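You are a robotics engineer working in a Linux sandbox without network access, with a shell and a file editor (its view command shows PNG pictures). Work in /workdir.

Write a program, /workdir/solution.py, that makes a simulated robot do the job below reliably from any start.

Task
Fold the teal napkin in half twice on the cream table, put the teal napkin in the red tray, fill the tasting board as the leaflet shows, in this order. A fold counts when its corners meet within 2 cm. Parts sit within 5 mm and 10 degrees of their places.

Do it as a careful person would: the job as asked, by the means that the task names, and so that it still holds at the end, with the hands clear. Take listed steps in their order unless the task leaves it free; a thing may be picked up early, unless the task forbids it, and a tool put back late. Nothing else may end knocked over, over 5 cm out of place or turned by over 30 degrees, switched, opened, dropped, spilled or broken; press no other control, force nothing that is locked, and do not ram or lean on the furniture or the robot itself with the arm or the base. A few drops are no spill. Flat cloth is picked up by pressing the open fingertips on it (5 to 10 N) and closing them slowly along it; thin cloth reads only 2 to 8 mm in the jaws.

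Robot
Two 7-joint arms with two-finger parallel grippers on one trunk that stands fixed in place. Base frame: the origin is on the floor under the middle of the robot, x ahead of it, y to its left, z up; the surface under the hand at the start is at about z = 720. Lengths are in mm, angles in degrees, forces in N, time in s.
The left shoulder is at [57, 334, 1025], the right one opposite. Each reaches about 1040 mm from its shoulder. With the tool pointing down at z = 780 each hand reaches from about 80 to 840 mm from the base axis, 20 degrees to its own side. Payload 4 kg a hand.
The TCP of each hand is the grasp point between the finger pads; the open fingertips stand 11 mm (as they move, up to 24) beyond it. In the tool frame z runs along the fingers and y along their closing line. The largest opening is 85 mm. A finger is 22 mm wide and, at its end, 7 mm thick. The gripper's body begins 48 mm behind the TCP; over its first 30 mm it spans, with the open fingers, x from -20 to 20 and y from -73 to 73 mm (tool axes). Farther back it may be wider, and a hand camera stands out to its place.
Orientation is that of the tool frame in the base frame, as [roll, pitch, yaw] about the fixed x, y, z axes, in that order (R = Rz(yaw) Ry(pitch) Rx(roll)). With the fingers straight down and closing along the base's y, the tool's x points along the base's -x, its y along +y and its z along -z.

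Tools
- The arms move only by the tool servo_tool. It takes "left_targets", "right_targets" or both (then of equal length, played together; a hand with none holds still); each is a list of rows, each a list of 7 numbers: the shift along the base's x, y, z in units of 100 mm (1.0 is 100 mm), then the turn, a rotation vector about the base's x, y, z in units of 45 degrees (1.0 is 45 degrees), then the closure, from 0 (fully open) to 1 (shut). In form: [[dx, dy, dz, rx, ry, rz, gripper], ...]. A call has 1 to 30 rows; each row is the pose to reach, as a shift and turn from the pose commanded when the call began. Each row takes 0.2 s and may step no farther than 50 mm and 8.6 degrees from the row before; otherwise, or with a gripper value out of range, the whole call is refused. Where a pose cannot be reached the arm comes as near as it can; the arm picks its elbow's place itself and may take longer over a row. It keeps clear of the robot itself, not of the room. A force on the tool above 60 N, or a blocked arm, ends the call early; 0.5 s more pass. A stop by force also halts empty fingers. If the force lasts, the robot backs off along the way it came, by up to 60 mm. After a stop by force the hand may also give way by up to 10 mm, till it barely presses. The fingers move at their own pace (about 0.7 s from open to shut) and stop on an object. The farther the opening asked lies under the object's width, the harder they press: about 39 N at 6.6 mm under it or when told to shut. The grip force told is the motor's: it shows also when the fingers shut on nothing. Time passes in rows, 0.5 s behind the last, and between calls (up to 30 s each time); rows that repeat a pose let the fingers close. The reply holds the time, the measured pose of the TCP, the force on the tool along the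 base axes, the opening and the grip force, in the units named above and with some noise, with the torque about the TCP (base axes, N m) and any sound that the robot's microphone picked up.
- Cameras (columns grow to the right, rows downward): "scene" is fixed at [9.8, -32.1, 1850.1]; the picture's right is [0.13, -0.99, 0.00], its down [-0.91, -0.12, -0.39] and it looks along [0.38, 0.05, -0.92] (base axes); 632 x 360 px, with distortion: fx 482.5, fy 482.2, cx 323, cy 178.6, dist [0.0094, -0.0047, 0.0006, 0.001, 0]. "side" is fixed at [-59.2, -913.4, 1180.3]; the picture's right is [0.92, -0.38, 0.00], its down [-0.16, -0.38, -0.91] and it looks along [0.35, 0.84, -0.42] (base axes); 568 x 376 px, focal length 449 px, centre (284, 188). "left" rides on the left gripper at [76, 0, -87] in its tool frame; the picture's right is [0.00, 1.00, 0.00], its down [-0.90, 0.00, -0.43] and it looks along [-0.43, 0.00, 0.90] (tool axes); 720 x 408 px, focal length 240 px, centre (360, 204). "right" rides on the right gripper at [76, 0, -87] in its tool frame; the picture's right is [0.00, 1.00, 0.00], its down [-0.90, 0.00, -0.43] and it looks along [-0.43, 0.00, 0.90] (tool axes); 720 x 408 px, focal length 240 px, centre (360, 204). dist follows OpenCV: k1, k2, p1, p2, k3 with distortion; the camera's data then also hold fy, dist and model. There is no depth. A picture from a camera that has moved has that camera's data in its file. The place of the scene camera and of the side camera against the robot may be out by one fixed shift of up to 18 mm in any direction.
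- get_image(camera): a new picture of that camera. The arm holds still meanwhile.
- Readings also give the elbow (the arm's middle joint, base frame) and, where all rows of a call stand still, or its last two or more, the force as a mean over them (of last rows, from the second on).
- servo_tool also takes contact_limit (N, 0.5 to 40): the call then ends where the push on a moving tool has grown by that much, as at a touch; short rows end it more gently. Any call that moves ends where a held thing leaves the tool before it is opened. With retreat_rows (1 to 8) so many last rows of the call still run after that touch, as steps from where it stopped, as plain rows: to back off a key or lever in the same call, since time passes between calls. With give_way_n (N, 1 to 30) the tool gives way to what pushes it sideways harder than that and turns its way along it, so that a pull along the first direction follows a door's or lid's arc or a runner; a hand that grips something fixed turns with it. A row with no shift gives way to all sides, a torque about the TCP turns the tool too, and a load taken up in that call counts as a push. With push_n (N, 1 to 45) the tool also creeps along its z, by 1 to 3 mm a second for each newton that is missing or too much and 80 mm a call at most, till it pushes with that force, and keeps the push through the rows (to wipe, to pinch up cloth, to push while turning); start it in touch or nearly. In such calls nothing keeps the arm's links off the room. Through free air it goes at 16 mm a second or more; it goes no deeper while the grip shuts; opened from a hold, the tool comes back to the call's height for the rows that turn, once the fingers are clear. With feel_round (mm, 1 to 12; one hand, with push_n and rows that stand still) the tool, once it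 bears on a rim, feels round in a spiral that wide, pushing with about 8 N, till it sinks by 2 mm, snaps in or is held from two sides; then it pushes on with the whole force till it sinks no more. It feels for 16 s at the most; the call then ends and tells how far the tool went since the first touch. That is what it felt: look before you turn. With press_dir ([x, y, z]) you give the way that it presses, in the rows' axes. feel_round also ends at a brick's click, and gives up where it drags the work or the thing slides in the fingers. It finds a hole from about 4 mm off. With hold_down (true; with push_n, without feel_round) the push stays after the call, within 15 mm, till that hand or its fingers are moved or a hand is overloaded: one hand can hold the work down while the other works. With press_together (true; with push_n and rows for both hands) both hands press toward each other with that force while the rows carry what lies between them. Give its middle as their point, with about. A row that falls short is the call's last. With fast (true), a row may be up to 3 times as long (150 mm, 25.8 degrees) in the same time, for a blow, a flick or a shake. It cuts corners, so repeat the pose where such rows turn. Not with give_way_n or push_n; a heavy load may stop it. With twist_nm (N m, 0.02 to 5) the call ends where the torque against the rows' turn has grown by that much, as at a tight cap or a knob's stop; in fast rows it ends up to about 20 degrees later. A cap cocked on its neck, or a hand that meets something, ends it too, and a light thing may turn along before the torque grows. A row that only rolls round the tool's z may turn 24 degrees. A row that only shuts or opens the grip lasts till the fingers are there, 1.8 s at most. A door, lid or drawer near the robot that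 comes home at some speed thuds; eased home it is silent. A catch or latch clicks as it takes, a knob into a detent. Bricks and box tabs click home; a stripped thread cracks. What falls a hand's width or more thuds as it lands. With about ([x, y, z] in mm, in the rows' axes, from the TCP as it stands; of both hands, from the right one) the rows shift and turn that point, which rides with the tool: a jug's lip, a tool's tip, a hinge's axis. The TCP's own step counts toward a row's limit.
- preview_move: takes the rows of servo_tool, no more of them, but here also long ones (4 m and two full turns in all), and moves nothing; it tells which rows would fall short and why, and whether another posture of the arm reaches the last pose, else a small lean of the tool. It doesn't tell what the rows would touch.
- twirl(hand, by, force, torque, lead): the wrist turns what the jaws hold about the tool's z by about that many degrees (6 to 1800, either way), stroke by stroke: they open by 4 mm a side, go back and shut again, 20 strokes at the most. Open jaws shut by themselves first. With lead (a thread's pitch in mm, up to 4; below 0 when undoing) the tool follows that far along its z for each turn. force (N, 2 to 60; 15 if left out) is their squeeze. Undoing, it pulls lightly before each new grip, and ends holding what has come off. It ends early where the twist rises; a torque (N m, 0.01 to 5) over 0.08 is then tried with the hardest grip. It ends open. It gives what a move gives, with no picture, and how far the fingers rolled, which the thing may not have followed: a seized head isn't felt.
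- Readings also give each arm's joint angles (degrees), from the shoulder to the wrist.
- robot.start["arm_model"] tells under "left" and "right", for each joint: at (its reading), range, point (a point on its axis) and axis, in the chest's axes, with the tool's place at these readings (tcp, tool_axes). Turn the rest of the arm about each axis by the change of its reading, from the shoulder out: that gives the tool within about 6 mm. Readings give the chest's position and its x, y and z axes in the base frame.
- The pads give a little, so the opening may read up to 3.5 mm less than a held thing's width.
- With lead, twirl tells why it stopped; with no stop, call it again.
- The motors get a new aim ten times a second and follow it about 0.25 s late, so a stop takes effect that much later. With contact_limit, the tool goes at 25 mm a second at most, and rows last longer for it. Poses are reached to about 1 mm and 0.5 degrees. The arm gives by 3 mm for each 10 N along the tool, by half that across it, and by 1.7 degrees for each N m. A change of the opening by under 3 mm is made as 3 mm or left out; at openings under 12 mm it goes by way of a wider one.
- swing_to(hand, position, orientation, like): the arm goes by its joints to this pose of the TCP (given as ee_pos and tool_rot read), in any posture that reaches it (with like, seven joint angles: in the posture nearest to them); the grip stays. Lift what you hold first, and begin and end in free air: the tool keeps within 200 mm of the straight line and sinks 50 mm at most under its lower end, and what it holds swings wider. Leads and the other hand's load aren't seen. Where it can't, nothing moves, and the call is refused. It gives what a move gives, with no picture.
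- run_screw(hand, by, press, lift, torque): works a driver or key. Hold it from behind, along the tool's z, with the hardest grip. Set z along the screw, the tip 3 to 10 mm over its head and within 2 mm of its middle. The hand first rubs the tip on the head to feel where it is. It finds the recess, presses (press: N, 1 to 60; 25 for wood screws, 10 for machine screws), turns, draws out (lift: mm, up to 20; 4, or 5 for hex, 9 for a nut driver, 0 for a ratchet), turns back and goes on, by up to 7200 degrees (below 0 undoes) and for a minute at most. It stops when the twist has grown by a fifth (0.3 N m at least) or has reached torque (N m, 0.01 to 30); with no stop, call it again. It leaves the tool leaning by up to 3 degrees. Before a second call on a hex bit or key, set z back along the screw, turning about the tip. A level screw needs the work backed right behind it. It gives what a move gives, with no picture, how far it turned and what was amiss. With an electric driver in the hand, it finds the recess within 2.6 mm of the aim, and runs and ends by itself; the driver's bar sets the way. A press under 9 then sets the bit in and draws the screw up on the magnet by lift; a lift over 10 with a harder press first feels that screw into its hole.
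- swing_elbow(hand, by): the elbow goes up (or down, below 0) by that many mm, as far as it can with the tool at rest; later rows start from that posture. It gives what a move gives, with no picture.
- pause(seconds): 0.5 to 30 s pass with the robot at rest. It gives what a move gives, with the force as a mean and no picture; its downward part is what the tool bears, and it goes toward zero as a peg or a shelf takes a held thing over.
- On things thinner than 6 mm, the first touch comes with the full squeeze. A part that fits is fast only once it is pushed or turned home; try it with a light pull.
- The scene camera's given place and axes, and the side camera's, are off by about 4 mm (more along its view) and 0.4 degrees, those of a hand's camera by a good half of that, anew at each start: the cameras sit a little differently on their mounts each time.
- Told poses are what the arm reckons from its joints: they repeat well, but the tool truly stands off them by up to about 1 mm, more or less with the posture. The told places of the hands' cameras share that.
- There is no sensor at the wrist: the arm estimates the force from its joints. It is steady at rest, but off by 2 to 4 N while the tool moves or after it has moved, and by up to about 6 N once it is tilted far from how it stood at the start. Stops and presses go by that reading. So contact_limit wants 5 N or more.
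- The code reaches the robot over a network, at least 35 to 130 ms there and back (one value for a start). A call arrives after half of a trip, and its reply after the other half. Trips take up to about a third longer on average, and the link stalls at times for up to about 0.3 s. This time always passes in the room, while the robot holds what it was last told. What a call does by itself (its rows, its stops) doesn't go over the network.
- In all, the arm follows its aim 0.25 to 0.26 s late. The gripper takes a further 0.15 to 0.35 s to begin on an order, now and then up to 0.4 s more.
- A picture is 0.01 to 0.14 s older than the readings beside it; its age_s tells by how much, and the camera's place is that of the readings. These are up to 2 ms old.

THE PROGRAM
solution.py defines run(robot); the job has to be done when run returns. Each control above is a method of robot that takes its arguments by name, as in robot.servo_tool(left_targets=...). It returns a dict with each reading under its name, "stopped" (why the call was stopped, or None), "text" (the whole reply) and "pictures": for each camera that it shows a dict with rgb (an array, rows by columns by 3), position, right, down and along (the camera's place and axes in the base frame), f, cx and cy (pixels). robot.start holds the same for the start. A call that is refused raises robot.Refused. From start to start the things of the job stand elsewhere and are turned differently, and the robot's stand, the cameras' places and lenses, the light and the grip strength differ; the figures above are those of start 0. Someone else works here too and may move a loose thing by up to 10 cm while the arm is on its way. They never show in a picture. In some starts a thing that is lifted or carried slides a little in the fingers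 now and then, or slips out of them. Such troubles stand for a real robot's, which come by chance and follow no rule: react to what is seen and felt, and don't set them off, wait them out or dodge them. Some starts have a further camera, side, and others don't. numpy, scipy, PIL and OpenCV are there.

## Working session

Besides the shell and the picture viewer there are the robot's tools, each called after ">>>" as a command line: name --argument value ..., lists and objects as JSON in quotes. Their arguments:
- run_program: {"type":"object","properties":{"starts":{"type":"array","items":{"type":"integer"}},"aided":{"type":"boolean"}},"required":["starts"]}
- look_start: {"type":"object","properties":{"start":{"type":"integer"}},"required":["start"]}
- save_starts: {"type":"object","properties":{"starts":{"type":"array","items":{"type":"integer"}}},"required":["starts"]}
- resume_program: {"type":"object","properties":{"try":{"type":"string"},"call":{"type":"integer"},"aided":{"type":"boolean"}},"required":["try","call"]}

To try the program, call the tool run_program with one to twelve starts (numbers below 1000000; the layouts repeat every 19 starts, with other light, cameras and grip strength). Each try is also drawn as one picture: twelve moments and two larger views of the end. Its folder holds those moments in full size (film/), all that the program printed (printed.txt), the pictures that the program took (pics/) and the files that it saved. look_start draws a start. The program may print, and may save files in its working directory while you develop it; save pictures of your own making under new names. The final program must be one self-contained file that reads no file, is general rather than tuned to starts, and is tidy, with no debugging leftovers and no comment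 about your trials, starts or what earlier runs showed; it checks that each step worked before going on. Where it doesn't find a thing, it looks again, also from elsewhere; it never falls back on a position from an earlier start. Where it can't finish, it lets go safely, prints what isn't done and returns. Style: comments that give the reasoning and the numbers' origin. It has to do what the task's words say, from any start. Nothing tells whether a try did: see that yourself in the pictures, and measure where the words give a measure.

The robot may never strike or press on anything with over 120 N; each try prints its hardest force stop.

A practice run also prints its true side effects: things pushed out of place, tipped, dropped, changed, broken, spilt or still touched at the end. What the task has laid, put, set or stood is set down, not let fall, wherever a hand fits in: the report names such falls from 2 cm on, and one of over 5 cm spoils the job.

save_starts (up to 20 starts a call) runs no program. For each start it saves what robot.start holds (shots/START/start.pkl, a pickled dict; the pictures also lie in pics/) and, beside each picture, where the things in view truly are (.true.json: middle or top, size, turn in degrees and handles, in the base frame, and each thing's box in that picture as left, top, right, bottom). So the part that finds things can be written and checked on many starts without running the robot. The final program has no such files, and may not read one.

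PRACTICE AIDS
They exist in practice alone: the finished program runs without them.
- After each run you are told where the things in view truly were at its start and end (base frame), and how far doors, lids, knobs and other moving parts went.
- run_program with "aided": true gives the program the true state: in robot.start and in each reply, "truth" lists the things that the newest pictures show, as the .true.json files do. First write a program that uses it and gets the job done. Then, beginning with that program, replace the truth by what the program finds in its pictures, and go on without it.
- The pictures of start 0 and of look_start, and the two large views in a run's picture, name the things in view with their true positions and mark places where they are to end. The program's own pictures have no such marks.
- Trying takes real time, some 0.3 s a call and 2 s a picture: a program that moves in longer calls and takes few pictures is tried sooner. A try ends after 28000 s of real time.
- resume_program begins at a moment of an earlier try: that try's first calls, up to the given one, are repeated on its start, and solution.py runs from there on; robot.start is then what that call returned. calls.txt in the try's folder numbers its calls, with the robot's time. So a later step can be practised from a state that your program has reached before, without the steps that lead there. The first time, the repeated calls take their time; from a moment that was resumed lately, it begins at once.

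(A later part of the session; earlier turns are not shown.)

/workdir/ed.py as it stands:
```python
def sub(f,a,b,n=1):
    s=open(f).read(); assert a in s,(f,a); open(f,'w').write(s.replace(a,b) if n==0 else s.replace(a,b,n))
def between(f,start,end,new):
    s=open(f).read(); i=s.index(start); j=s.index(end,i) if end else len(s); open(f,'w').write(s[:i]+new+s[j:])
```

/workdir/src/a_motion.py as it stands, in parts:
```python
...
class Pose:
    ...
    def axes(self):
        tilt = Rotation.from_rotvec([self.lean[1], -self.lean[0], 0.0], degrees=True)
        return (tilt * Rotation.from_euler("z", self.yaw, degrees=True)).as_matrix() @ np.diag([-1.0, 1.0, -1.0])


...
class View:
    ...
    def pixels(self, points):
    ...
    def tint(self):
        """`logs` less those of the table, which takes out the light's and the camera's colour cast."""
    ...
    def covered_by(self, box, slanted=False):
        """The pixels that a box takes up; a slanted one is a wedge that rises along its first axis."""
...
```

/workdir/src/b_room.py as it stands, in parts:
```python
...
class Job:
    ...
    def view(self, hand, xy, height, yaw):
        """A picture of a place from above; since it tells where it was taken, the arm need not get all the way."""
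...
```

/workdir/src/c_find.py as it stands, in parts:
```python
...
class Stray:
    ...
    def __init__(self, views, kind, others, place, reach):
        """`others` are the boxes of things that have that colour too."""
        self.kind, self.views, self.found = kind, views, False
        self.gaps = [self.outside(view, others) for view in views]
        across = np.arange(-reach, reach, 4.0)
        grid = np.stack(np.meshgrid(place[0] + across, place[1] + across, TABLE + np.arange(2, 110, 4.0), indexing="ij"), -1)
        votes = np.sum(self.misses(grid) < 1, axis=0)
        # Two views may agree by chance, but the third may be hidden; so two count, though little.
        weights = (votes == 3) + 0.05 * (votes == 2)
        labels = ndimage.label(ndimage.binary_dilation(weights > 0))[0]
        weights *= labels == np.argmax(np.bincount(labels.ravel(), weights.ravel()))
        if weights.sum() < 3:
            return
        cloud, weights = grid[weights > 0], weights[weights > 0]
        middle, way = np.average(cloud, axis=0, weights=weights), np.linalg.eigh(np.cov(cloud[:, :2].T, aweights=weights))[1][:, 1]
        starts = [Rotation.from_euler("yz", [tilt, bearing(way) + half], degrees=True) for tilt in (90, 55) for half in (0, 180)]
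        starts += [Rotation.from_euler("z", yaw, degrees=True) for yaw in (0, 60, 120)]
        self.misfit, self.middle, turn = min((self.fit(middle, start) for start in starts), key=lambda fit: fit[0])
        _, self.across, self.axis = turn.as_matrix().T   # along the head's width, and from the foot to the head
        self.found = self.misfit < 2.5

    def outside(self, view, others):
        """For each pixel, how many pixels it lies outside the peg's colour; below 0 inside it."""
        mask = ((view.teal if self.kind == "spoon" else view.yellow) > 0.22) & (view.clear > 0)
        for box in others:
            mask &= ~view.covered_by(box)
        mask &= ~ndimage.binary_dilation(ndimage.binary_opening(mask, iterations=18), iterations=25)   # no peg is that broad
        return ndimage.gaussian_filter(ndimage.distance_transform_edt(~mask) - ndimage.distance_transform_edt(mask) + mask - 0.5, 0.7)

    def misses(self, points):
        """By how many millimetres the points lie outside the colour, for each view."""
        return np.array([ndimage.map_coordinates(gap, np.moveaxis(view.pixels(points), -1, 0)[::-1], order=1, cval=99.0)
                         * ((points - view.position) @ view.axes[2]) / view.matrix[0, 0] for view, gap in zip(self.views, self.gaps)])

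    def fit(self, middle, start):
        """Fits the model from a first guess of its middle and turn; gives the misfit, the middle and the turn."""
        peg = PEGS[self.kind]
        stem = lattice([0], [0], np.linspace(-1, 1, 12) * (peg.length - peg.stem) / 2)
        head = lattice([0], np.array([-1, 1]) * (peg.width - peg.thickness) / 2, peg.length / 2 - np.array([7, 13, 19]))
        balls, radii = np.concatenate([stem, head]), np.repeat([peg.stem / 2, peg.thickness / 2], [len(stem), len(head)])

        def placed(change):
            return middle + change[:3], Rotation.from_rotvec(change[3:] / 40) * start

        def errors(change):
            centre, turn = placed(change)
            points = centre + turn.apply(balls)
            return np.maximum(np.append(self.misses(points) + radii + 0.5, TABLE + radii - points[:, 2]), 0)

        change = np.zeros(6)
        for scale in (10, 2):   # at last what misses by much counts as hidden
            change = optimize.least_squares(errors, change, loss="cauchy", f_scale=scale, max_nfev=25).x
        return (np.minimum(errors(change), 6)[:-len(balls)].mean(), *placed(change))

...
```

```bash
cd /workdir; cat src/g_parts.py; cat exp/e14.py exp/common.py; cat st1.py
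```

```text
# ----------------------------------------------------------- tasting board

class Parts:
    """Moves the tasters and pegs with the left hand."""

    TASTER_GRIP = 43.0   # TCP above a taster's foot: the pads then hold its rim and stay clear of the board

    def __init__(self, job, scout):
        self.job, self.arms, self.room, self.scout = job, job.arms, job.room, scout
        self.origin = None  # the pose in which the held part was taken
        self.taken = None   # a pose in which it is upright
        self.foot = None    # its lower end, in the tool's axes
        self.left_at = None   # where a part last left the fingers
        self.slot = None    # the rack's slot of a peg that has been taken, until that peg is in the board
        self.seated = {}    # what is in the board, with its place in the board's axes

    # ---- handling

    def foot_place(self):
        pose = self.arms.pose("left")
        return pose.p + pose.axes @ self.foot

    def with_foot_at(self, point, turn):
        pose = self.taken.turned(turn)
        return pose.but(p=point - pose.axes @ self.foot)

    def roomiest(self, poses, without):
        """Of some poses, the nearest one that has room enough."""
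        def merit(pose):
            turn = abs(pose.yaw - self.arms.yaw["left"])
            return min(self.room.hand_gap(pose, without), 12) - 0.02 * turn - 0.1 * norm(pose.lean) - norm(self.arms.overreach("left", pose))
        return max(poses, key=merit)

    def yaws(self, place):
        return self.arms.middle_yaw("left", place) + np.arange(-140, 141, 10)

    def unload(self):
        if self.job.loads.pop("left", None):
            self.left_at = self.foot_place()[:2]

    def holds(self):
        """Empty jaws either reach their opening without force, or are shut."""
        if self.arms.squeeze("left") < 1.2 or self.arms.width("left") < 1.5:
            self.unload()
        return "left" in self.job.loads

    def carry(self, goal, without=()):
        self.job.travel("left", goal, without)
        if not self.holds():
            raise Setback("the part slipped from the fingers")

    def grasp(self, pose, foot, width, opening, radius, lying=False):
        """Goes down round a part, shuts the jaws to `opening`, and lifts the part clear of its hole.

        Round a part that is lying, the fingertips go down until they touch what it lies on.
        """
        self.job.go({"left": pose.shifted(32 * UP)}, step=30)
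        if lying:
            self.arms.move({"left": pose}, step=4, contact_limit=5)
            pose = self.arms.pose("left")
        else:
            self.job.go({"left": pose}, step=5, contact_limit=10)
        self.job.go({"left": pose.but(opening=opening)}, rest=3)
        self.origin = self.taken = self.arms.pose("left")
        self.foot = self.taken.axes.T @ (foot - self.taken.p) * [1, 0, 1]   # the jaws have centred it
        dbg.part('gripped', self)  #D
        if self.arms.width("left") < width + 3:
            self.job.loads["left"] = (norm(self.foot), radius)
        if not self.holds():
            raise Setback("the fingers missed the part")
        self.job.go({"left": self.taken.shifted(28 * UP)}, step=10)

    def release(self, opening, away=UP):
        """Lets go, draws back, and gives the picture from there."""
        now = self.arms.pose("left").but(opening=opening)
        self.unload()
        self.arms.move({"left": now}, rest=3)
        self.arms.move({"left": [now.shifted(15 * away), now.shifted(55 * away)]}, step=16)
        dbg.part('released')  #D
        return self.arms.picture("left")

    def lower(self, mouth, turn, depth, force=7):
        """Lowers the part at a place until it bears or is that deep; gives how far below the place its foot has come."""
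        above = self.with_foot_at(mouth + 6 * UP, turn)
        self.job.go({"left": above}, step=16)
        self.job.go({"left": above})   # a second go takes out what the first fell short by
        dbg.part('above', self, mouth)  #D
        self.arms.move({"left": above.shifted(-(depth + 6) * UP)}, step=2.5, contact_limit=force)
        dbg.part('lowered', self, mouth)  #D
        if not self.holds():
            raise Setback("the part slipped from the fingers")
        return mouth[2] - self.foot_place()[2]

    def feel_in(self, mouth):
        """Feels round for the hole that the part has missed; gives the same as `lower`."""
        self.arms.play({"left": [self.arms.pose("left")] * 3}, push_n=8, press_dir=[0, 0, -1], feel_round=4)
        dbg.part('felt', self, mouth); dbg.log(self.arms.reply['text'][:200])  #D
        return mouth[2] - self.foot_place()[2]

    def bare_places(self, without=()):
        """Places on the table round the board, and how far each is from the nearest thing or edge."""
        places = self.room.things["board"].place(lattice(np.arange(-90, 270, 10), np.arange(-200, 210, 10), [0])[:, :2])
        return places, np.minimum(self.room.gap(places, without), -self.room.table.distance(places))

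    # ---- board

    def board_place(self, local, height=BOARD_TOP):
        return at(self.room.things["board"].place(local), TABLE + height)

    def find_board(self):
        """Finds the board anew; what is in it has moved with it."""
        self.scout.search("board")
        board = self.room.things["board"]
        view = self.job.view("left", board.centre, 250 + self.job.loads.get("left", (0,))[0] / 2, 180)
        seen = [(local, place[:2]) for local, place in self.scout.holes(view) if local not in self.seated.values()]
        if seen:
            board.centre = board.centre + np.median([place - board.place(local) for local, place in seen], axis=0)
        for name, local in self.seated.items():
            self.room.things[name].centre = board.place(local)
        dbg.found('board', board, len(seen))  #D

    # ---- tasters

    def taster_foot(self, name):
        """Finds the taster that the hand hovers over by the hole in its top."""
        view = self.arms.picture("left")
        box = self.scout.confirm(name, view)
        top = view.hole(at(box.centre, TABLE + box.height), PEGS["wafer"].bore, 8)
        if top is None:
            raise Setback(f"the {name} taster's top is not to be seen")
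        box.centre = top[:2]
        return top - TASTER_TOP * UP

    def take_taster(self, name):
        def grip(foot, yaw):
            return self.job.leaning("left", foot + self.TASTER_GRIP * UP, 0, yaw, 70.0, level=True)

        if self.holds():
            return
        box = self.room.things[name]
        foot = at(box.centre, TABLE + box.height - TASTER_TOP)
        pose = self.roomiest([grip(foot, yaw) for yaw in self.yaws(foot)], [name])
        self.job.travel("left", pose.shifted(85 * UP))
        foot = self.taster_foot(name)
        dbg.aim(name + ' taster', foot)  #D
        self.grasp(grip(foot, pose.yaw), foot, 49.5, 45.0, 28)

    def over(self, name, foot, height):
        """Carries the held taster to above a place, turned so that the jaws have room to open; gives that turn."""
        poses = [self.with_foot_at(foot, yaw - self.taken.yaw).but(opening=62.0) for yaw in self.yaws(foot)]
        turn = self.roomiest(poses, [name]).yaw - self.taken.yaw
        self.carry(self.with_foot_at(foot + height * UP, turn), [name])
        return turn

    def stand(self, name, area=None):
        """Stands the held taster on the nearest free place, well away from an area if one is given."""
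        places, free = self.bare_places([name])
        merit = np.minimum(free, 62) - 0.01 * np.linalg.norm(places - self.foot_place()[:2], axis=1)
        foot = at(places[np.argmax(merit + (np.minimum(area.distance(places) - 130, 0) if area else 0))], TABLE)
        self.lower(foot, self.over(name, foot, 25), 12)
        box = self.room.things[name]
        box.centre, box.height = foot[:2], TASTER_TOP
        self.release(64.0)

    def clear_away(self, area):
        """Moves the tasters that are near an area of the table to free places on the left."""
        def set_aside(name):
            self.take_taster(name)
            self.stand(name, area)

        for name in sorted(FLAVOURS, key=lambda name: -self.room.things[name].centre[1]):
            if area.distance(self.room.things[name].centre) < 78:
                self.job.park("right")
                self.job.retry(lambda: set_aside(name), lambda: self.recover(name))

    def seat_taster(self, name):
        self.take_taster(name)
        mouth = self.board_place(WELLS[name])
        turn = self.over(name, mouth - 10 * UP, 60)
        # The taster hides its well, but the board's edges show whether that is still in its place.
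        board = self.room.things["board"]
        rating = rate([self.arms.picture("left")], model("board"), board.centre[None], board.yaw)[0]
        dbg.log('  board there %.2f' % rating)  #D
        if rating < 0.2:
            raise Setback("the board was not where it had been")
        depth = self.lower(mouth, turn, WELL_DEPTH + 10)
        if depth < 6:
            depth = self.feel_in(mouth)
        if depth < 6:
            self.job.lift("left")
            self.stand(name)
            raise Setback(f"the {name} taster would not go into its well")
        box = self.room.things[name]
        box.centre, box.height = mouth[:2], BOARD_TOP - WELL_DEPTH + TASTER_TOP
        top = self.release(62.0).hole(at(mouth, TABLE + box.height), PEGS["wafer"].bore)
        dbg.log('  top', None if top is None else (top - mouth).round(1))  #D
        if top is None:
            raise Setback(f"the {name} taster does not sit in its well")
        self.seated[name] = WELLS[name]

    # ---- pegs

    def take_peg(self, kind):
        """Takes the peg of that kind that is nearest to the hand's camera, with the jaws on its flat faces."""
        if self.holds():
            return
        if self.slot is not None:
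            return self.retrieve(kind)
        peg, slot = PEGS[kind], min((y for y, other in self.room.slots.items() if other == kind), default=None)
        if slot is None:
            raise GiveUp(f"no {kind} is left in the rack")

        def grip():
            rack = self.room.things["rack"]
            foot = at(rack.place((0, slot)), TABLE + RACK_FLOOR)
            return self.job.leaning("left", foot + (peg.length - 4) * UP, 0, rack.yaw + 90, 28.0, level=True), foot

        self.job.travel("left", self.job.in_reach("left", grip()[0].shifted(110 * UP)))
        self.scout.confirm("rack", self.arms.picture("left"))
        dbg.aim(kind, grip()[1])  #D
        try:
            self.grasp(*grip(), peg.thickness, peg.squeeze_to, 15)
        finally:
            if "left" in self.job.loads:
                self.slot = slot
                del self.room.slots[slot]

    def find_foot(self, kind, mouth, turn):
        """Holds the peg over bare table near a place, and measures where its end is, at the height taken for it."""
        places, free = self.bare_places()
        background = places[np.argmax(np.minimum(free, 45) - 0.02 * np.linalg.norm(places - mouth[:2] - [100, 0], axis=1))]
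        pose = self.with_foot_at(at(background, max(mouth[2] + 35, TABLE + 80)), turn)
        foot = pose.p + pose.axes @ self.foot
        sight = foot - pose.p - pose.axes @ HAND_CAMERA
        self.carry(pose.shifted(at(sight[:2] * (foot[2] - TABLE) / sight[2], 0)))
        foot = self.arms.picture("left").peg_end(self.foot_place(), PEGS[kind].end)
        if foot is None:
            raise Setback(f"the {kind}'s end is not to be seen")
        dbg.part('foot %s w %.1f' % ((foot - self.foot_place())[:2].round(1), dbg.band), self)  #D
        pose = self.arms.pose("left")
        self.foot = pose.axes.T @ (foot - pose.p)

    def insert(self, kind, name, local, height):
        """Takes a peg and sets it into the hole at that place of the board and that height."""
        peg, board, mouth = PEGS[kind], self.room.things["board"], self.board_place(local, height)
        self.take_peg(kind)
        turn = board.yaw + 90 - self.taken.yaw
        for attempt in range(3):
            self.find_foot(kind, mouth, turn)
            self.carry(self.with_foot_at(mouth + 35 * UP, turn))
            found = self.arms.picture("left").hole(mouth, peg.bore)
            dbg.log('  hole', None if found is None else (found - mouth).round(1), round(dbg.contrast, 2))  #D
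            if found is None:
                raise Setback(f"the hole for the {kind} is not to be seen")
            # A wafer would break if it were driven home, so it is let go just short of the bottom.
            depth = self.lower(found, turn, peg.depth - 3, 5) if kind == "wafer" else self.lower(found, turn, peg.depth + 10)
            if depth < 6 and attempt:
                depth = self.feel_in(found)
            if depth >= 6:
                break
            # It has touched beside the hole, which tells its true length below the fingers.
            self.foot = self.foot + self.arms.pose("left").axes.T @ (min(depth, 0) * UP)
        else:
            raise Setback(f"the {kind} would not go into its hole")
        view, foot = self.release(24.0), height - peg.depth
        # A peg may lean in its hole, which moves its upper part by some millimetres.
        leans = found[:2] + lattice(range(-8, 9, 2), range(-8, 9, 4), [0])[:, :2]
        rating = rate([view], [(kind, peg_points(kind, (0, 0), foot))], leans, board.yaw).max()
        dbg.log('  stands %.2f' % rating)  #D
        if rating < 0.3:
            raise Setback(f"the {kind} does not stand in its hole")
        self.room.things[name], self.seated[name] = peg_box(kind, found, board.yaw, foot), local

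    # ---- dropped pegs

    def retrieve(self, kind):
        """Gets a dropped peg back into the hand, held as if it came from the rack.

        One that is lying has to be turned by 90 degrees: it is taken with the hand leaning 45 degrees towards its foot,
        and stood in the rack with the hand leaning as far the other way. That needs room, so it may be laid out first.
        """
        placed = [(name.split()[0], self.room.things[name]) for name in self.seated if name not in FLAVOURS]
        try:
            for _ in range(5):
                stray = self.scout.stray(kind, self.left_at, placed)
                if stray.axis[2] > 0.7:
                    return self.take_by_head(stray)
                slant = self.stem_grip(stray, 37, bearing(stray.axis), -45)
                on_table = max(stray.point(0)[2], stray.point(PEGS[kind].length)[2]) < TABLE + 14
                if (on_table and self.room.hand_gap(slant) > 12 and self.arms.reaches("left", slant)
                        and abs(slant.yaw - self.arms.middle_yaw("left", slant.p)) < 120):
                    self.stand_in_rack(stray, slant)
                else:
                    self.lay_out(stray)
            raise Setback(f"the dropped {kind} could not be stood up")
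        except Setback:
            self.put_back()
            raise

    def aligned(self, axis, target):
        """The pose in which the peg that was taken lying along `axis` lies along `target` instead."""
        return Pose.of(self.origin.p, rotation(axis, target) @ self.origin.axes, self.origin.yaw, self.origin.opening)

    def take_by_head(self, stray):
        peg, head = PEGS[stray.kind], stray.point(PEGS[stray.kind].length - 4)
        axis = stray.axis if stray.axis[2] < 0.98 else UP   # a slight lean is not measured well enough to matter
        lean = -unit(axis[:2]) * np.degrees(np.arccos(axis[2]))
        yaws = [yaw for yaw in self.yaws(head) if peg.width == peg.thickness or abs(wrap(yaw - bearing(stray.across), 180)) < 22]
        poses = [self.job.leaning("left", head, 0, yaw, 34.0, level=True) for yaw in yaws]
        pose = self.roomiest([pose.but(lean=pose.lean + lean) for pose in poses], ["rack"])
        self.job.travel("left", pose.shifted(60 * UP))
        dbg.aim(stray.kind, stray.middle)  #D
        self.grasp(pose, stray.point(0), peg.thickness, peg.squeeze_to, 15)
        self.taken = self.aligned(axis, UP)

    def stem_grip(self, stray, length, yaw, lean):
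        """The pose with the fingertips round the stem, so far from its foot; it leans about the closing line."""
        point, opening = stray.point(length), PEGS[stray.kind].stem + 18
        pose = Pose(point + (11 * np.sin(np.radians(abs(lean))) - 7) * UP, self.arms.allowed_yaw("left", point, yaw), lean * heading(yaw), opening)
        return pose.shifted(-tip_reach(opening) * pose.axes[:, 2])

    def take_by_stem(self, stray, pose, foot):
        peg = PEGS[stray.kind]
        self.job.travel("left", pose.shifted(70 * UP), ["rack"])
        dbg.aim(stray.kind, stray.middle)  #D
        self.grasp(pose, foot, peg.stem, peg.squeeze_to, 60, lying=True)

    def lay_out(self, stray):
        """Lays a peg on open table, with its foot pointing away from the arm."""
        def merit(pose):
            gripping = pose.shifted(6 * UP)   # it need only just reach round the stem
            room = min(self.room.hand_gap(gripping, ["rack", "board"]), 10) + 2 * min(self.room.hand_gap(gripping, ["rack"]), 0)
            strain = max(abs(pose.yaw - self.arms.middle_yaw("left", pose.p)) - 150, 0)
            return room - 0.15 * norm(pose.lean) - 0.03 * norm(pose.p - stray.middle) - strain - 50 * (not self.arms.reaches("left", pose))

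        pose = max((self.stem_grip(stray, length, bearing(stray.axis) + half + skew, lean) for length in (10, 22, 34, 46)
                    for half in (0, 180) for skew in (0, -12, 12) for lean in range(-36, 37, 12)), key=merit)
        dbg.log('  lay_out merit %.1f' % merit(pose), pose.lean.round())  #D
        self.take_by_stem(stray, pose, stray.point(0))
        table, shoulder = self.room.table, self.arms.SHOULDER["left"][:2]
        places = table.place(lattice(np.arange(-240, 160, 20), np.arange(-100, 600, 20), [0])[:, :2])
        free = np.minimum(self.room.gap(places), 40 - table.distance(places))
        place = places[np.argmax(np.minimum(free, 150) - 0.5 * np.abs(np.linalg.norm(places - shoulder, axis=1) - 580))]
        # The jaws have turned it square to their closing line. It is laid 35 degrees off the line from the shoulder,
        # since the last joint cannot point the camera along that line.
        level = heading(self.origin.yaw) * np.sign(heading(self.origin.yaw) @ stray.axis[:2])
        self.taken = self.aligned(at(level * norm(stray.axis[:2]), stray.axis[2]), at(level, 0))
        way = heading(bearing(place - shoulder) - 35)
        turn = self.arms.allowed_yaw("left", place, self.taken.yaw + bearing(-way) - bearing(level)) - self.taken.yaw
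        foot = at(place + 40 * way, TABLE + 8)
        self.job.lift("left")
        self.carry(self.with_foot_at(foot + 25 * UP, turn))
        self.lower(foot, turn, 12, 5)
        self.release(30.0)
        self.left_at = place

    def stand_in_rack(self, stray, pose):
        peg = PEGS[stray.kind]
        view = self.job.view("left", self.room.things["rack"].place((0, self.slot)), 230, 90)
        rack = self.scout.confirm("rack", view)
        mouth = view.hole(at(rack.place((0, self.slot)), TABLE + RACK_TOP), peg.bore)
        dbg.log('  slot', mouth)  #D
        if mouth is None:
            raise Setback("the rack's hole is not to be seen")
        self.take_by_stem(stray, pose, at(stray.point(0), TABLE + peg.stem / 2))
        self.taken = self.aligned(at(heading(self.origin.yaw), 0), UP)
        # The hand comes in slantwise from the rack's front, where its camera passes the other pegs.
        turns = [yaw - self.taken.yaw for yaw in self.yaws(mouth) if abs(wrap(yaw - rack.yaw)) < 62]
        turn = self.roomiest([self.with_foot_at(mouth - 16 * UP, turn) for turn in turns], ["rack"]).yaw - self.taken.yaw
        self.job.lift("left")
        self.carry(self.with_foot_at(mouth + 40 * UP, turn))
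        # Only the corners of the pads hold it, so it would turn in them if it were rubbed about; it taps instead.
        for offset in rings([(0, 0)], [0], 0, 1).tolist() + rings([(0, 0)], [2.0, 3.8], 0, 6).tolist():
            if self.lower(mouth + offset, turn, 17, 5) > 9:
                self.release(24.0, -self.arms.pose("left").axes[:, 2])
                return
        self.job.lift("left")
        raise Setback(f"the {stray.kind} would not go into the rack")

    # ---- all

    def recover(self, source):
        """Gets the hand clear, and finds the part's source again if it was lost."""
        holding = self.holds()
        dbg.part('LOST' if not holding else 'recover')  #D
        self.job.lift("left")
        if not holding:
            self.scout.search(source)

    def put_back(self):
        """Sets a part that could not be placed down where it was taken."""
        if self.holds():
            self.job.lift("left")
            self.carry(self.origin.shifted(45 * UP))
            self.arms.move({"left": self.origin}, step=3, contact_limit=6)
            self.release(self.arms.width("left") + 15)
        elif self.arms.pose("left").p[2] < TABLE + 90:
            self.job.lift("left")

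    def fill(self):
        """Goes through the leaflet's steps in their order; gives what was left undone."""
        def into_board(local, kind):
            name = f"{kind} in hole {list(HOLES).index(local) + 1}"
            return name, "rack", partial(self.insert, kind, name, local, BOARD_TOP)

        def wafer(flavour):
            if flavour not in self.seated:
                raise GiveUp("its taster is not in the board")
            self.insert("wafer", "wafer in " + flavour, WELLS[flavour], self.room.things[flavour].height)

        def recover(source):
            self.recover(source)
            self.find_board()

        pegs, undone = [into_board(local, kind) for local, kind in HOLES.items()], []
        steps = pegs[:1] + [(name + " taster", name, partial(self.seat_taster, name)) for name in FLAVOURS]
        steps += [("wafer in " + name, "rack", partial(wafer, name)) for name in FLAVOURS] + pegs[1:]
        self.job.park("right")
        for name, source, action in steps:
            self.slot = None
            dbg.log('STEP', name, self.arms.reply['clock']); dbg.limit(dbg.cap2)  #D
            try:
                self.job.retry(action, partial(recover, source), 4)
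            except GiveUp as why:
                undone.append(f"{name}: {why}")
                dbg.log('GIVEUP', undone[-1])  #D
                self.put_back()
        return undone
def run(robot):
    k=start_no(); dbg.cap2=1100; dbg.V=dict(napkin=False,board=True); rng=np.random.default_rng(k)
    todo={'number in hole 1','wafer in '+FLAVOURS[k%3],'spoon in hole %d'%(2+k//3%3)}
    ins,ff,sv=Parts.insert,Parts.find_foot,Scout.survey
    def survey(s):
        o=sv(s); s.room.things['napkin']=Box(o.centre,0,(0,0),50,120); return o
    def insert(s,kind,name,*a): s.name=name; return ins(s,kind,name,*a)
    def find_foot(s,kind,mouth,turn):
        ff(s,kind,mouth,turn)
        if s.name in todo:
            todo.remove(s.name); now=s.arms.pose('left'); goal=s.with_foot_at(mouth+35*UP,turn); t=rng.uniform(0.2,0.92)
            a,b,_=s.job.route('left',goal); p=a.towards(b,t); s.arms.move({'left':[a,a.towards(b,t/2),p.but(opening=30.)]},step=20,rest=3)
            log('DROP',kind,round(t,2),s.foot_place().round()); raise Setback('drop')
    Parts.insert,Parts.find_foot,Scout.survey=insert,find_foot,survey
    Tray.clear_away=lambda *a:None
    try: run0(robot)
    except Limit: log('LIMIT')

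import time,os,glob
class Limit(Exception): pass
class Dbg:
    a=None; cap=1e9
    def log(s,*a):
        with open('log.txt','a') as f: print(*a,file=f)
    V={}
    def var(s,k,d): return s.V.get(k,d)
    cap2=1e9
    def limit(s,cap=None):
        if s.a.reply['clock']>(cap or s.cap): raise Limit()
    def ws(s): return ' '.join(f"{h[0]} {s.a.width(h)}/{s.a.squeeze(h):.0f}" for h in HANDS)
    def own(s):
        n=s.a.truth.get('teal napkin'); return n and np.array(n['own_corners'])
    def truth(s,tag,cam=None):
        if not s.a.aided: 
            s.log(s.a.reply['clock'],tag); return
        if cam: s.a.picture(cam)
        o=s.own(); d=lambda i,j:round(norm(o[i]-o[j])); n=s.a.truth['teal napkin']
        s.log(s.a.reply['clock'],'#%d'%s.a.n,tag,o.astype(int).tolist(),'d',d(0,1),d(1,2),d(2,3),d(3,0),'x',d(0,2),d(1,3),'top',n['top_z'],'open',n['lies_open'])
    def cloth(s,tag,o,held=None):
        s.truth(tag)
        if o.area: s.log('    area %.2f'%(o.area/SIDE**2),o.whole,o.rectangle().size.round(1),[(c.p.round().tolist(),round(c.angle),np.round(c.lengths).tolist(),round(c.blunt))+(() if held is None else (round(norm(at(c.p,TABLE)-held)),)) for c in o.corners if c.angle<125])
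    NAMES={'table':'cream table','board':'tasting board','rack':'garnish rack','leaflet':'tasting leaflet','tray':'red tray','number':'table number','spoon':'gelato spoon','wafer':'wafer roll'}
    def near(s,name,xy):
        name=s.NAMES.get(name,name if 'taster' in name else name+' taster')
        c=[t for t in getattr(s.a,'all',[]) if t['name']==name]
        return min(c,key=lambda t:norm(np.array(t.get('centre',t.get('top'))[:2])-xy[:2]),default=None)
    def found(s,name,box,rating):
        t=s.near(name,box.centre)
        s.log('  found',name,'%.2f'%rating,box.centre.round(),*(('err',(box.centre-t.get('centre',t.get('top'))[:2]).round(1),'' if name in FLAVOURS else round(wrap(box.yaw-t['yaw'],90),1)) if t else ()))
    def aim(s,name,xy):
        s.cur=name; t=s.near(name,xy); s.log(s.a.reply['clock'],'#%d'%s.a.n,'AIM',name,(xy[:2]-t['centre'][:2]).round(1) if t else '')
    def part(s,tag,parts=None,mouth=None):
        a=s.a; out=[]; r=a.reply; snd=[l for l in r['text'].split('\n') if 'click' in l or 'thud' in l]
        if a.aided and tag in('LOST',): a.picture('scene')
        if parts: s.foot=parts.foot_place(); out=['foot',s.foot.round(1)]+(['to mouth',(s.foot-mouth).round(1)] if mouth is not None else [])
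        t=s.near(s.cur,s.foot) if hasattr(s,'foot') else None
        if t: out+=['true',np.array(t['centre'][:2]+t['foot_top_z'][:1]).astype(int),'tilt',t['tilt'],'yaw',t['yaw']]
        s.log('  ',r['clock'],tag,*out,'w',a.width('left'),a.squeeze('left'),'F',a.force('left').round(),*snd)
dbg=Dbg(); log=dbg.log; np.set_printoptions(suppress=True)
class X(Arms):
    def __init__(s,robot):
        super().__init__(robot); s.truth={}; s.keep(robot.start); s.aided=bool(s.truth); dbg.a=s; s.n=0
    def keep(s,r):
        if r.get('truth'):
            s.all=r['truth']
            for t in r['truth']: s.truth[t['name']]=t
    def call(s,tool,**k):
        r=super().call(tool,**k); s.keep(r); s.n+=1
        if r['stopped'] and 'contact_limit' not in k: log('STOP',tool,r['stopped'])
        odd=[l[:170]+str([np.round(r[h+'_elbow']).tolist() for h in HANDS]) for l in r['text'].split('\n') if 'short' in l or 'sound' in l or 'heard' in l]
        if odd: log('TEXT',r['clock'],odd)
        return r
    def picture(s,c):
        r=s.robot.get_image(camera=c); s.keep(r); s.n+=1
        return View(r['pictures'][c], s.width(c), s.lens[c]) if c in HANDS else None
    def thing(s,name): return s.truth.get(name)
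    def st(s,h,tag=''):
        p=s.pose(h); log(f"{tag} t={s.reply['clock']} {h} p={p.p} yaw={p.yaw:.1f} lean={p.lean.round(1)} F={s.force(h)} w={s.width(h)} q={np.round(s.reply[h+'_joint angles']).tolist()}")
def home(a):
    r=a.call('swing_to',hand='left',position=[340,330,1050],orientation=[180,0,-90],like=[0,20,-10,90,5,70,80]); a.unwrap_yaw('left')
def start_no(): return int(os.getcwd().split('start')[-1])
def _stray(s,st,h):
    if not hasattr(st,'middle'): s.log(s.a.reply['clock'],'STRAY none',h); return
    out=[]
    t=s.near(st.kind,st.middle) if s.a.aided else None
    if t: out=['err',(st.middle-t['centre']).round(1),'true tilt',t['tilt'],'yaw',t['yaw']]
    s.log(s.a.reply['clock'],'#%d'%s.a.n,'STRAY',st.kind,h,'fit %.2f'%st.misfit,st.middle.round(),'tilt',round(np.degrees(np.arccos(st.axis[2]))),'head',round(bearing(st.axis)),'across',round(bearing(st.across)),*out)
Dbg.stray=_stray
from ld import *
import time,subprocess,re
def draw(st):
    ims=[]
    for v,g in zip(st.views,st.gaps):
        im=v.rgb[...,::-1].copy(); im[g<0]=(im[g<0]*0.4+np.array([255,0,255])*0.6).astype(np.uint8)
        im=cv2.resize(im,None,fx=3,fy=3,interpolation=cv2.INTER_NEAREST)
        if hasattr(st,'middle'):
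            a,b=((v.pixels(np.array([st.point(0),st.point(PEGS[st.kind].length)]))+0.5)*3).astype(int); cv2.line(im,tuple(a),tuple(b),(0,255,0),1); cv2.circle(im,tuple(b),5,(0,255,0),1)
            c=np.clip((a+b)//2,200,[1960,1024]); ims.append(im[c[1]-200:c[1]+200,c[0]-200:c[0]+200])
        else: ims.append(cv2.resize(im,(400,400)))
    return np.hstack(ims)
if __name__=='__main__':
  out=[]
  for s,t,kind,pl in ((3853,(659,675),'spoon',(440,230)),(3859,(789,805),'spoon',(520,150)),(3851,(722,740),'wafer',(470,160))):
    fs=[f for f in subprocess.check_output(f'python3 pt.py 068 {s} {t[0]} {t[1]}',shell=True,text=True).split() if 'left' in f][:3]
    vs=[load(f,85) for i,f in enumerate(fs)]
    L=open(f'runs/068_start{s}/log.txt').read(); L=L[:L.index(' LOST')]
    rel=[(int(a),int(b)) for a,b in re.findall(r'released true \[(\d+) +(\d+)',L[L.index('STEP'):])]
    rk=[float(x) for x in re.findall(r'found rack \S+ \[(\d+)\. +(\d+)',L)[-1]]
    oth=[Box(rk,0,(70,330),100),Box((rk[0]+190,300),0,(193,500),30)]+[Box(p,0,(22,34),100+15*(kind!='spoon')) for i,p in enumerate(rel) if (i>6)==(kind=='spoon') and i not in(1,2,3)]
    t0=time.time(); st=Stray(vs,kind,oth,np.array(pl),160)
    print(time.time()-t0,st.found,st.misfit,st.middle,st.axis,st.across); out.append(draw(st))
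  cv2.imwrite('view/a.png',np.vstack(out))
```

```bash
cd /workdir; sed -n 314,326p src/a_motion.py; cat ed.py ld.py; cat > /tmp/e.py <<'EOF'
from ed import *
sub('src/c_find.py','''        self.gaps = [self.outside(view, others) for view in views]
''','''        self.gaps, self.doubts = zip(*(self.outside(view, others) for view in views))
''')
sub('src/c_find.py','np.sum(self.misses(grid) < 1, axis=0)','np.sum(self.misses(grid, self.gaps) < 1, axis=0)')
between('src/c_find.py','    def outside(self, view, others):','    def fit(self','''    def outside(self, view, others):
        """How many pixels each pixel lies outside the peg's colour (below 0: inside); then the same, with what may
        hide the peg counted as nearly of its colour."""
        def distance(mask):
            return ndimage.gaussian_filter(ndimage.distance_transform_edt(~mask) - ndimage.distance_transform_edt(mask) + mask - 0.5, 0.7)

        mask = view.teal > 0.22 if self.kind == "spoon" else (view.yellow > 0.2) & (view.tint[..., 0] > -0.9)
        hidden = np.any([view.clear == 0] + [view.covered_by(box) for box in others], axis=0)
        hidden |= ndimage.binary_dilation(ndimage.binary_opening(mask & ~hidden, iterations=18), iterations=25)   # no peg is that broad
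        gap = distance(mask & ~hidden)
        return gap, 0.1 * gap + 0.9 * distance(mask | hidden)

    def misses(self, points, gaps):
        """By how many millimetres the points lie outside the colour, for each view."""
        return np.array([ndimage.map_coordinates(gap, np.moveaxis(view.pixels(points), -1, 0)[::-1], order=1, mode="nearest")
                         * ((points - view.position) @ view.axes[2]) / view.matrix[0, 0] for view, gap in zip(self.views, gaps)])

''')
sub('src/c_find.py','self.misses(points) + radii','self.misses(points, self.doubts) + radii')
EOF
PYTHONPATH=. python3 /tmp/e.py; ./build.sh common e14; python3 st1.py; sed -n 95,125p src/c_find.py
```

```text
    @cached_property
    def teal(self):
        """About 0.85 on teal things and 0.25 in their sheen; 0.1 on grey ones, 0 on the table."""
        return self.tint @ np.array([-1, 0.5, 0.5], np.float32)

    @cached_property
    def yellow(self):
        """0.35 on a wafer and more on the number; at most 0.18 on the board's wood, 0 on the table."""
        return (self.tint @ np.array([-0.5, 1.5, -1], np.float32)) * (self.teal < 0.1)

    def shade(self, name):
        """How well, from 0 to 1, each pixel fits a colour, an "edge" or a small "dark" spot, or does "not"."""
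        if name not in self.shades:
def sub(f,a,b,n=1):
    s=open(f).read(); assert a in s,(f,a); open(f,'w').write(s.replace(a,b) if n==0 else s.replace(a,b,n))
def between(f,start,end,new):
    s=open(f).read(); i=s.index(start); j=s.index(end,i) if end else len(s); open(f,'w').write(s[:i]+new+s[j:])
import sys; sys.path.insert(0,'/workdir')
import json,numpy as np,cv2
src=open('/workdir/solution.py').read()
class D:
    def __getattr__(s,k): return lambda *a,**k:None
g={'dbg':D()}; exec(src,g); globals().update(g)
def load(f,op=85):
    j=json.load(open(f[:-4]+'.json')); j['rgb']=cv2.imread(f)[:,:,::-1]; return View(j,op)
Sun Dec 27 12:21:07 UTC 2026
0.5764734745025635 True 0.4188471079132076 [425.61253891 253.71595867 758.02176161] [-0.45902836  0.15566497 -0.87467787] [-0.80313556  0.34820511  0.48345266]
0.5358364582061768 True 0.8438336989941826 [499.74666052 162.0019462  741.49162007] [-0.94908907  0.07887845 -0.30497235] [ 0.20431593 -0.58273326 -0.7865602 ]
0.5608808994293213 False 4.996508555005685 [376.96756381 176.85655533 730.18859959] [-0.04316798 -0.99750943 -0.05578044] [ 0.99906493 -0.04323494 -0.00000636]
        centres, allowed = at(centre, 0) + lattice(xs, ys, [0]), 1
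        if name in FLAVOURS:   # the leaflet has pictures of tasters, and the rack has dark spots
            places = centres[:, :2]
            allowed = np.min([room.things["leaflet"].distance(places), room.things["rack"].distance(places), -room.table.distance(places)], axis=0) > 12
            centres[:, 2] = room.floor(places)
        yaws = yaw + swing * np.arange(-np.ceil(turn / swing), np.ceil(turn / swing) + 1)
        ratings = np.array([rate(views, groups, centres, angle) for angle in yaws]) * allowed
        i, j = np.unravel_index(np.argmax(ratings), ratings.shape)
        centre, yaw = centres[j], yaws[i]
        if step < 0.6:
            return Box(centre, yaw, size, centre[2] + height, radius), float(ratings[i, j])
        reach, turn, step, swing = np.full(2, 1.3 * step), 1.3 * swing * (turn > 0), step / 3, swing / 3


class Stray:
    """A dropped peg, in any position: a model of balls is fitted into the patches of its colour in several views."""

    def __init__(self, views, kind, others, place, reach):
        """`others` are the boxes of things that have that colour too."""
        self.kind, self.views, self.found = kind, views, False
        self.gaps, self.doubts = zip(*(self.outside(view, others) for view in views))
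        across = np.arange(-reach, reach, 4.0)
        grid = np.stack(np.meshgrid(place[0] + across, place[1] + across, TABLE + np.arange(2, 110, 4.0), indexing="ij"), -1)
        votes = np.sum(self.misses(grid, self.gaps) < 1, axis=0)
        # Two views may agree by chance, but the third may be hidden; so two count, though little.
        weights = (votes == 3) + 0.05 * (votes == 2)
        labels = ndimage.label(ndimage.binary_dilation(weights > 0))[0]
        weights *= labels == np.argmax(np.bincount(labels.ravel(), weights.ravel()))
        if weights.sum() < 3:
            return
        cloud, weights = grid[weights > 0], weights[weights > 0]
```

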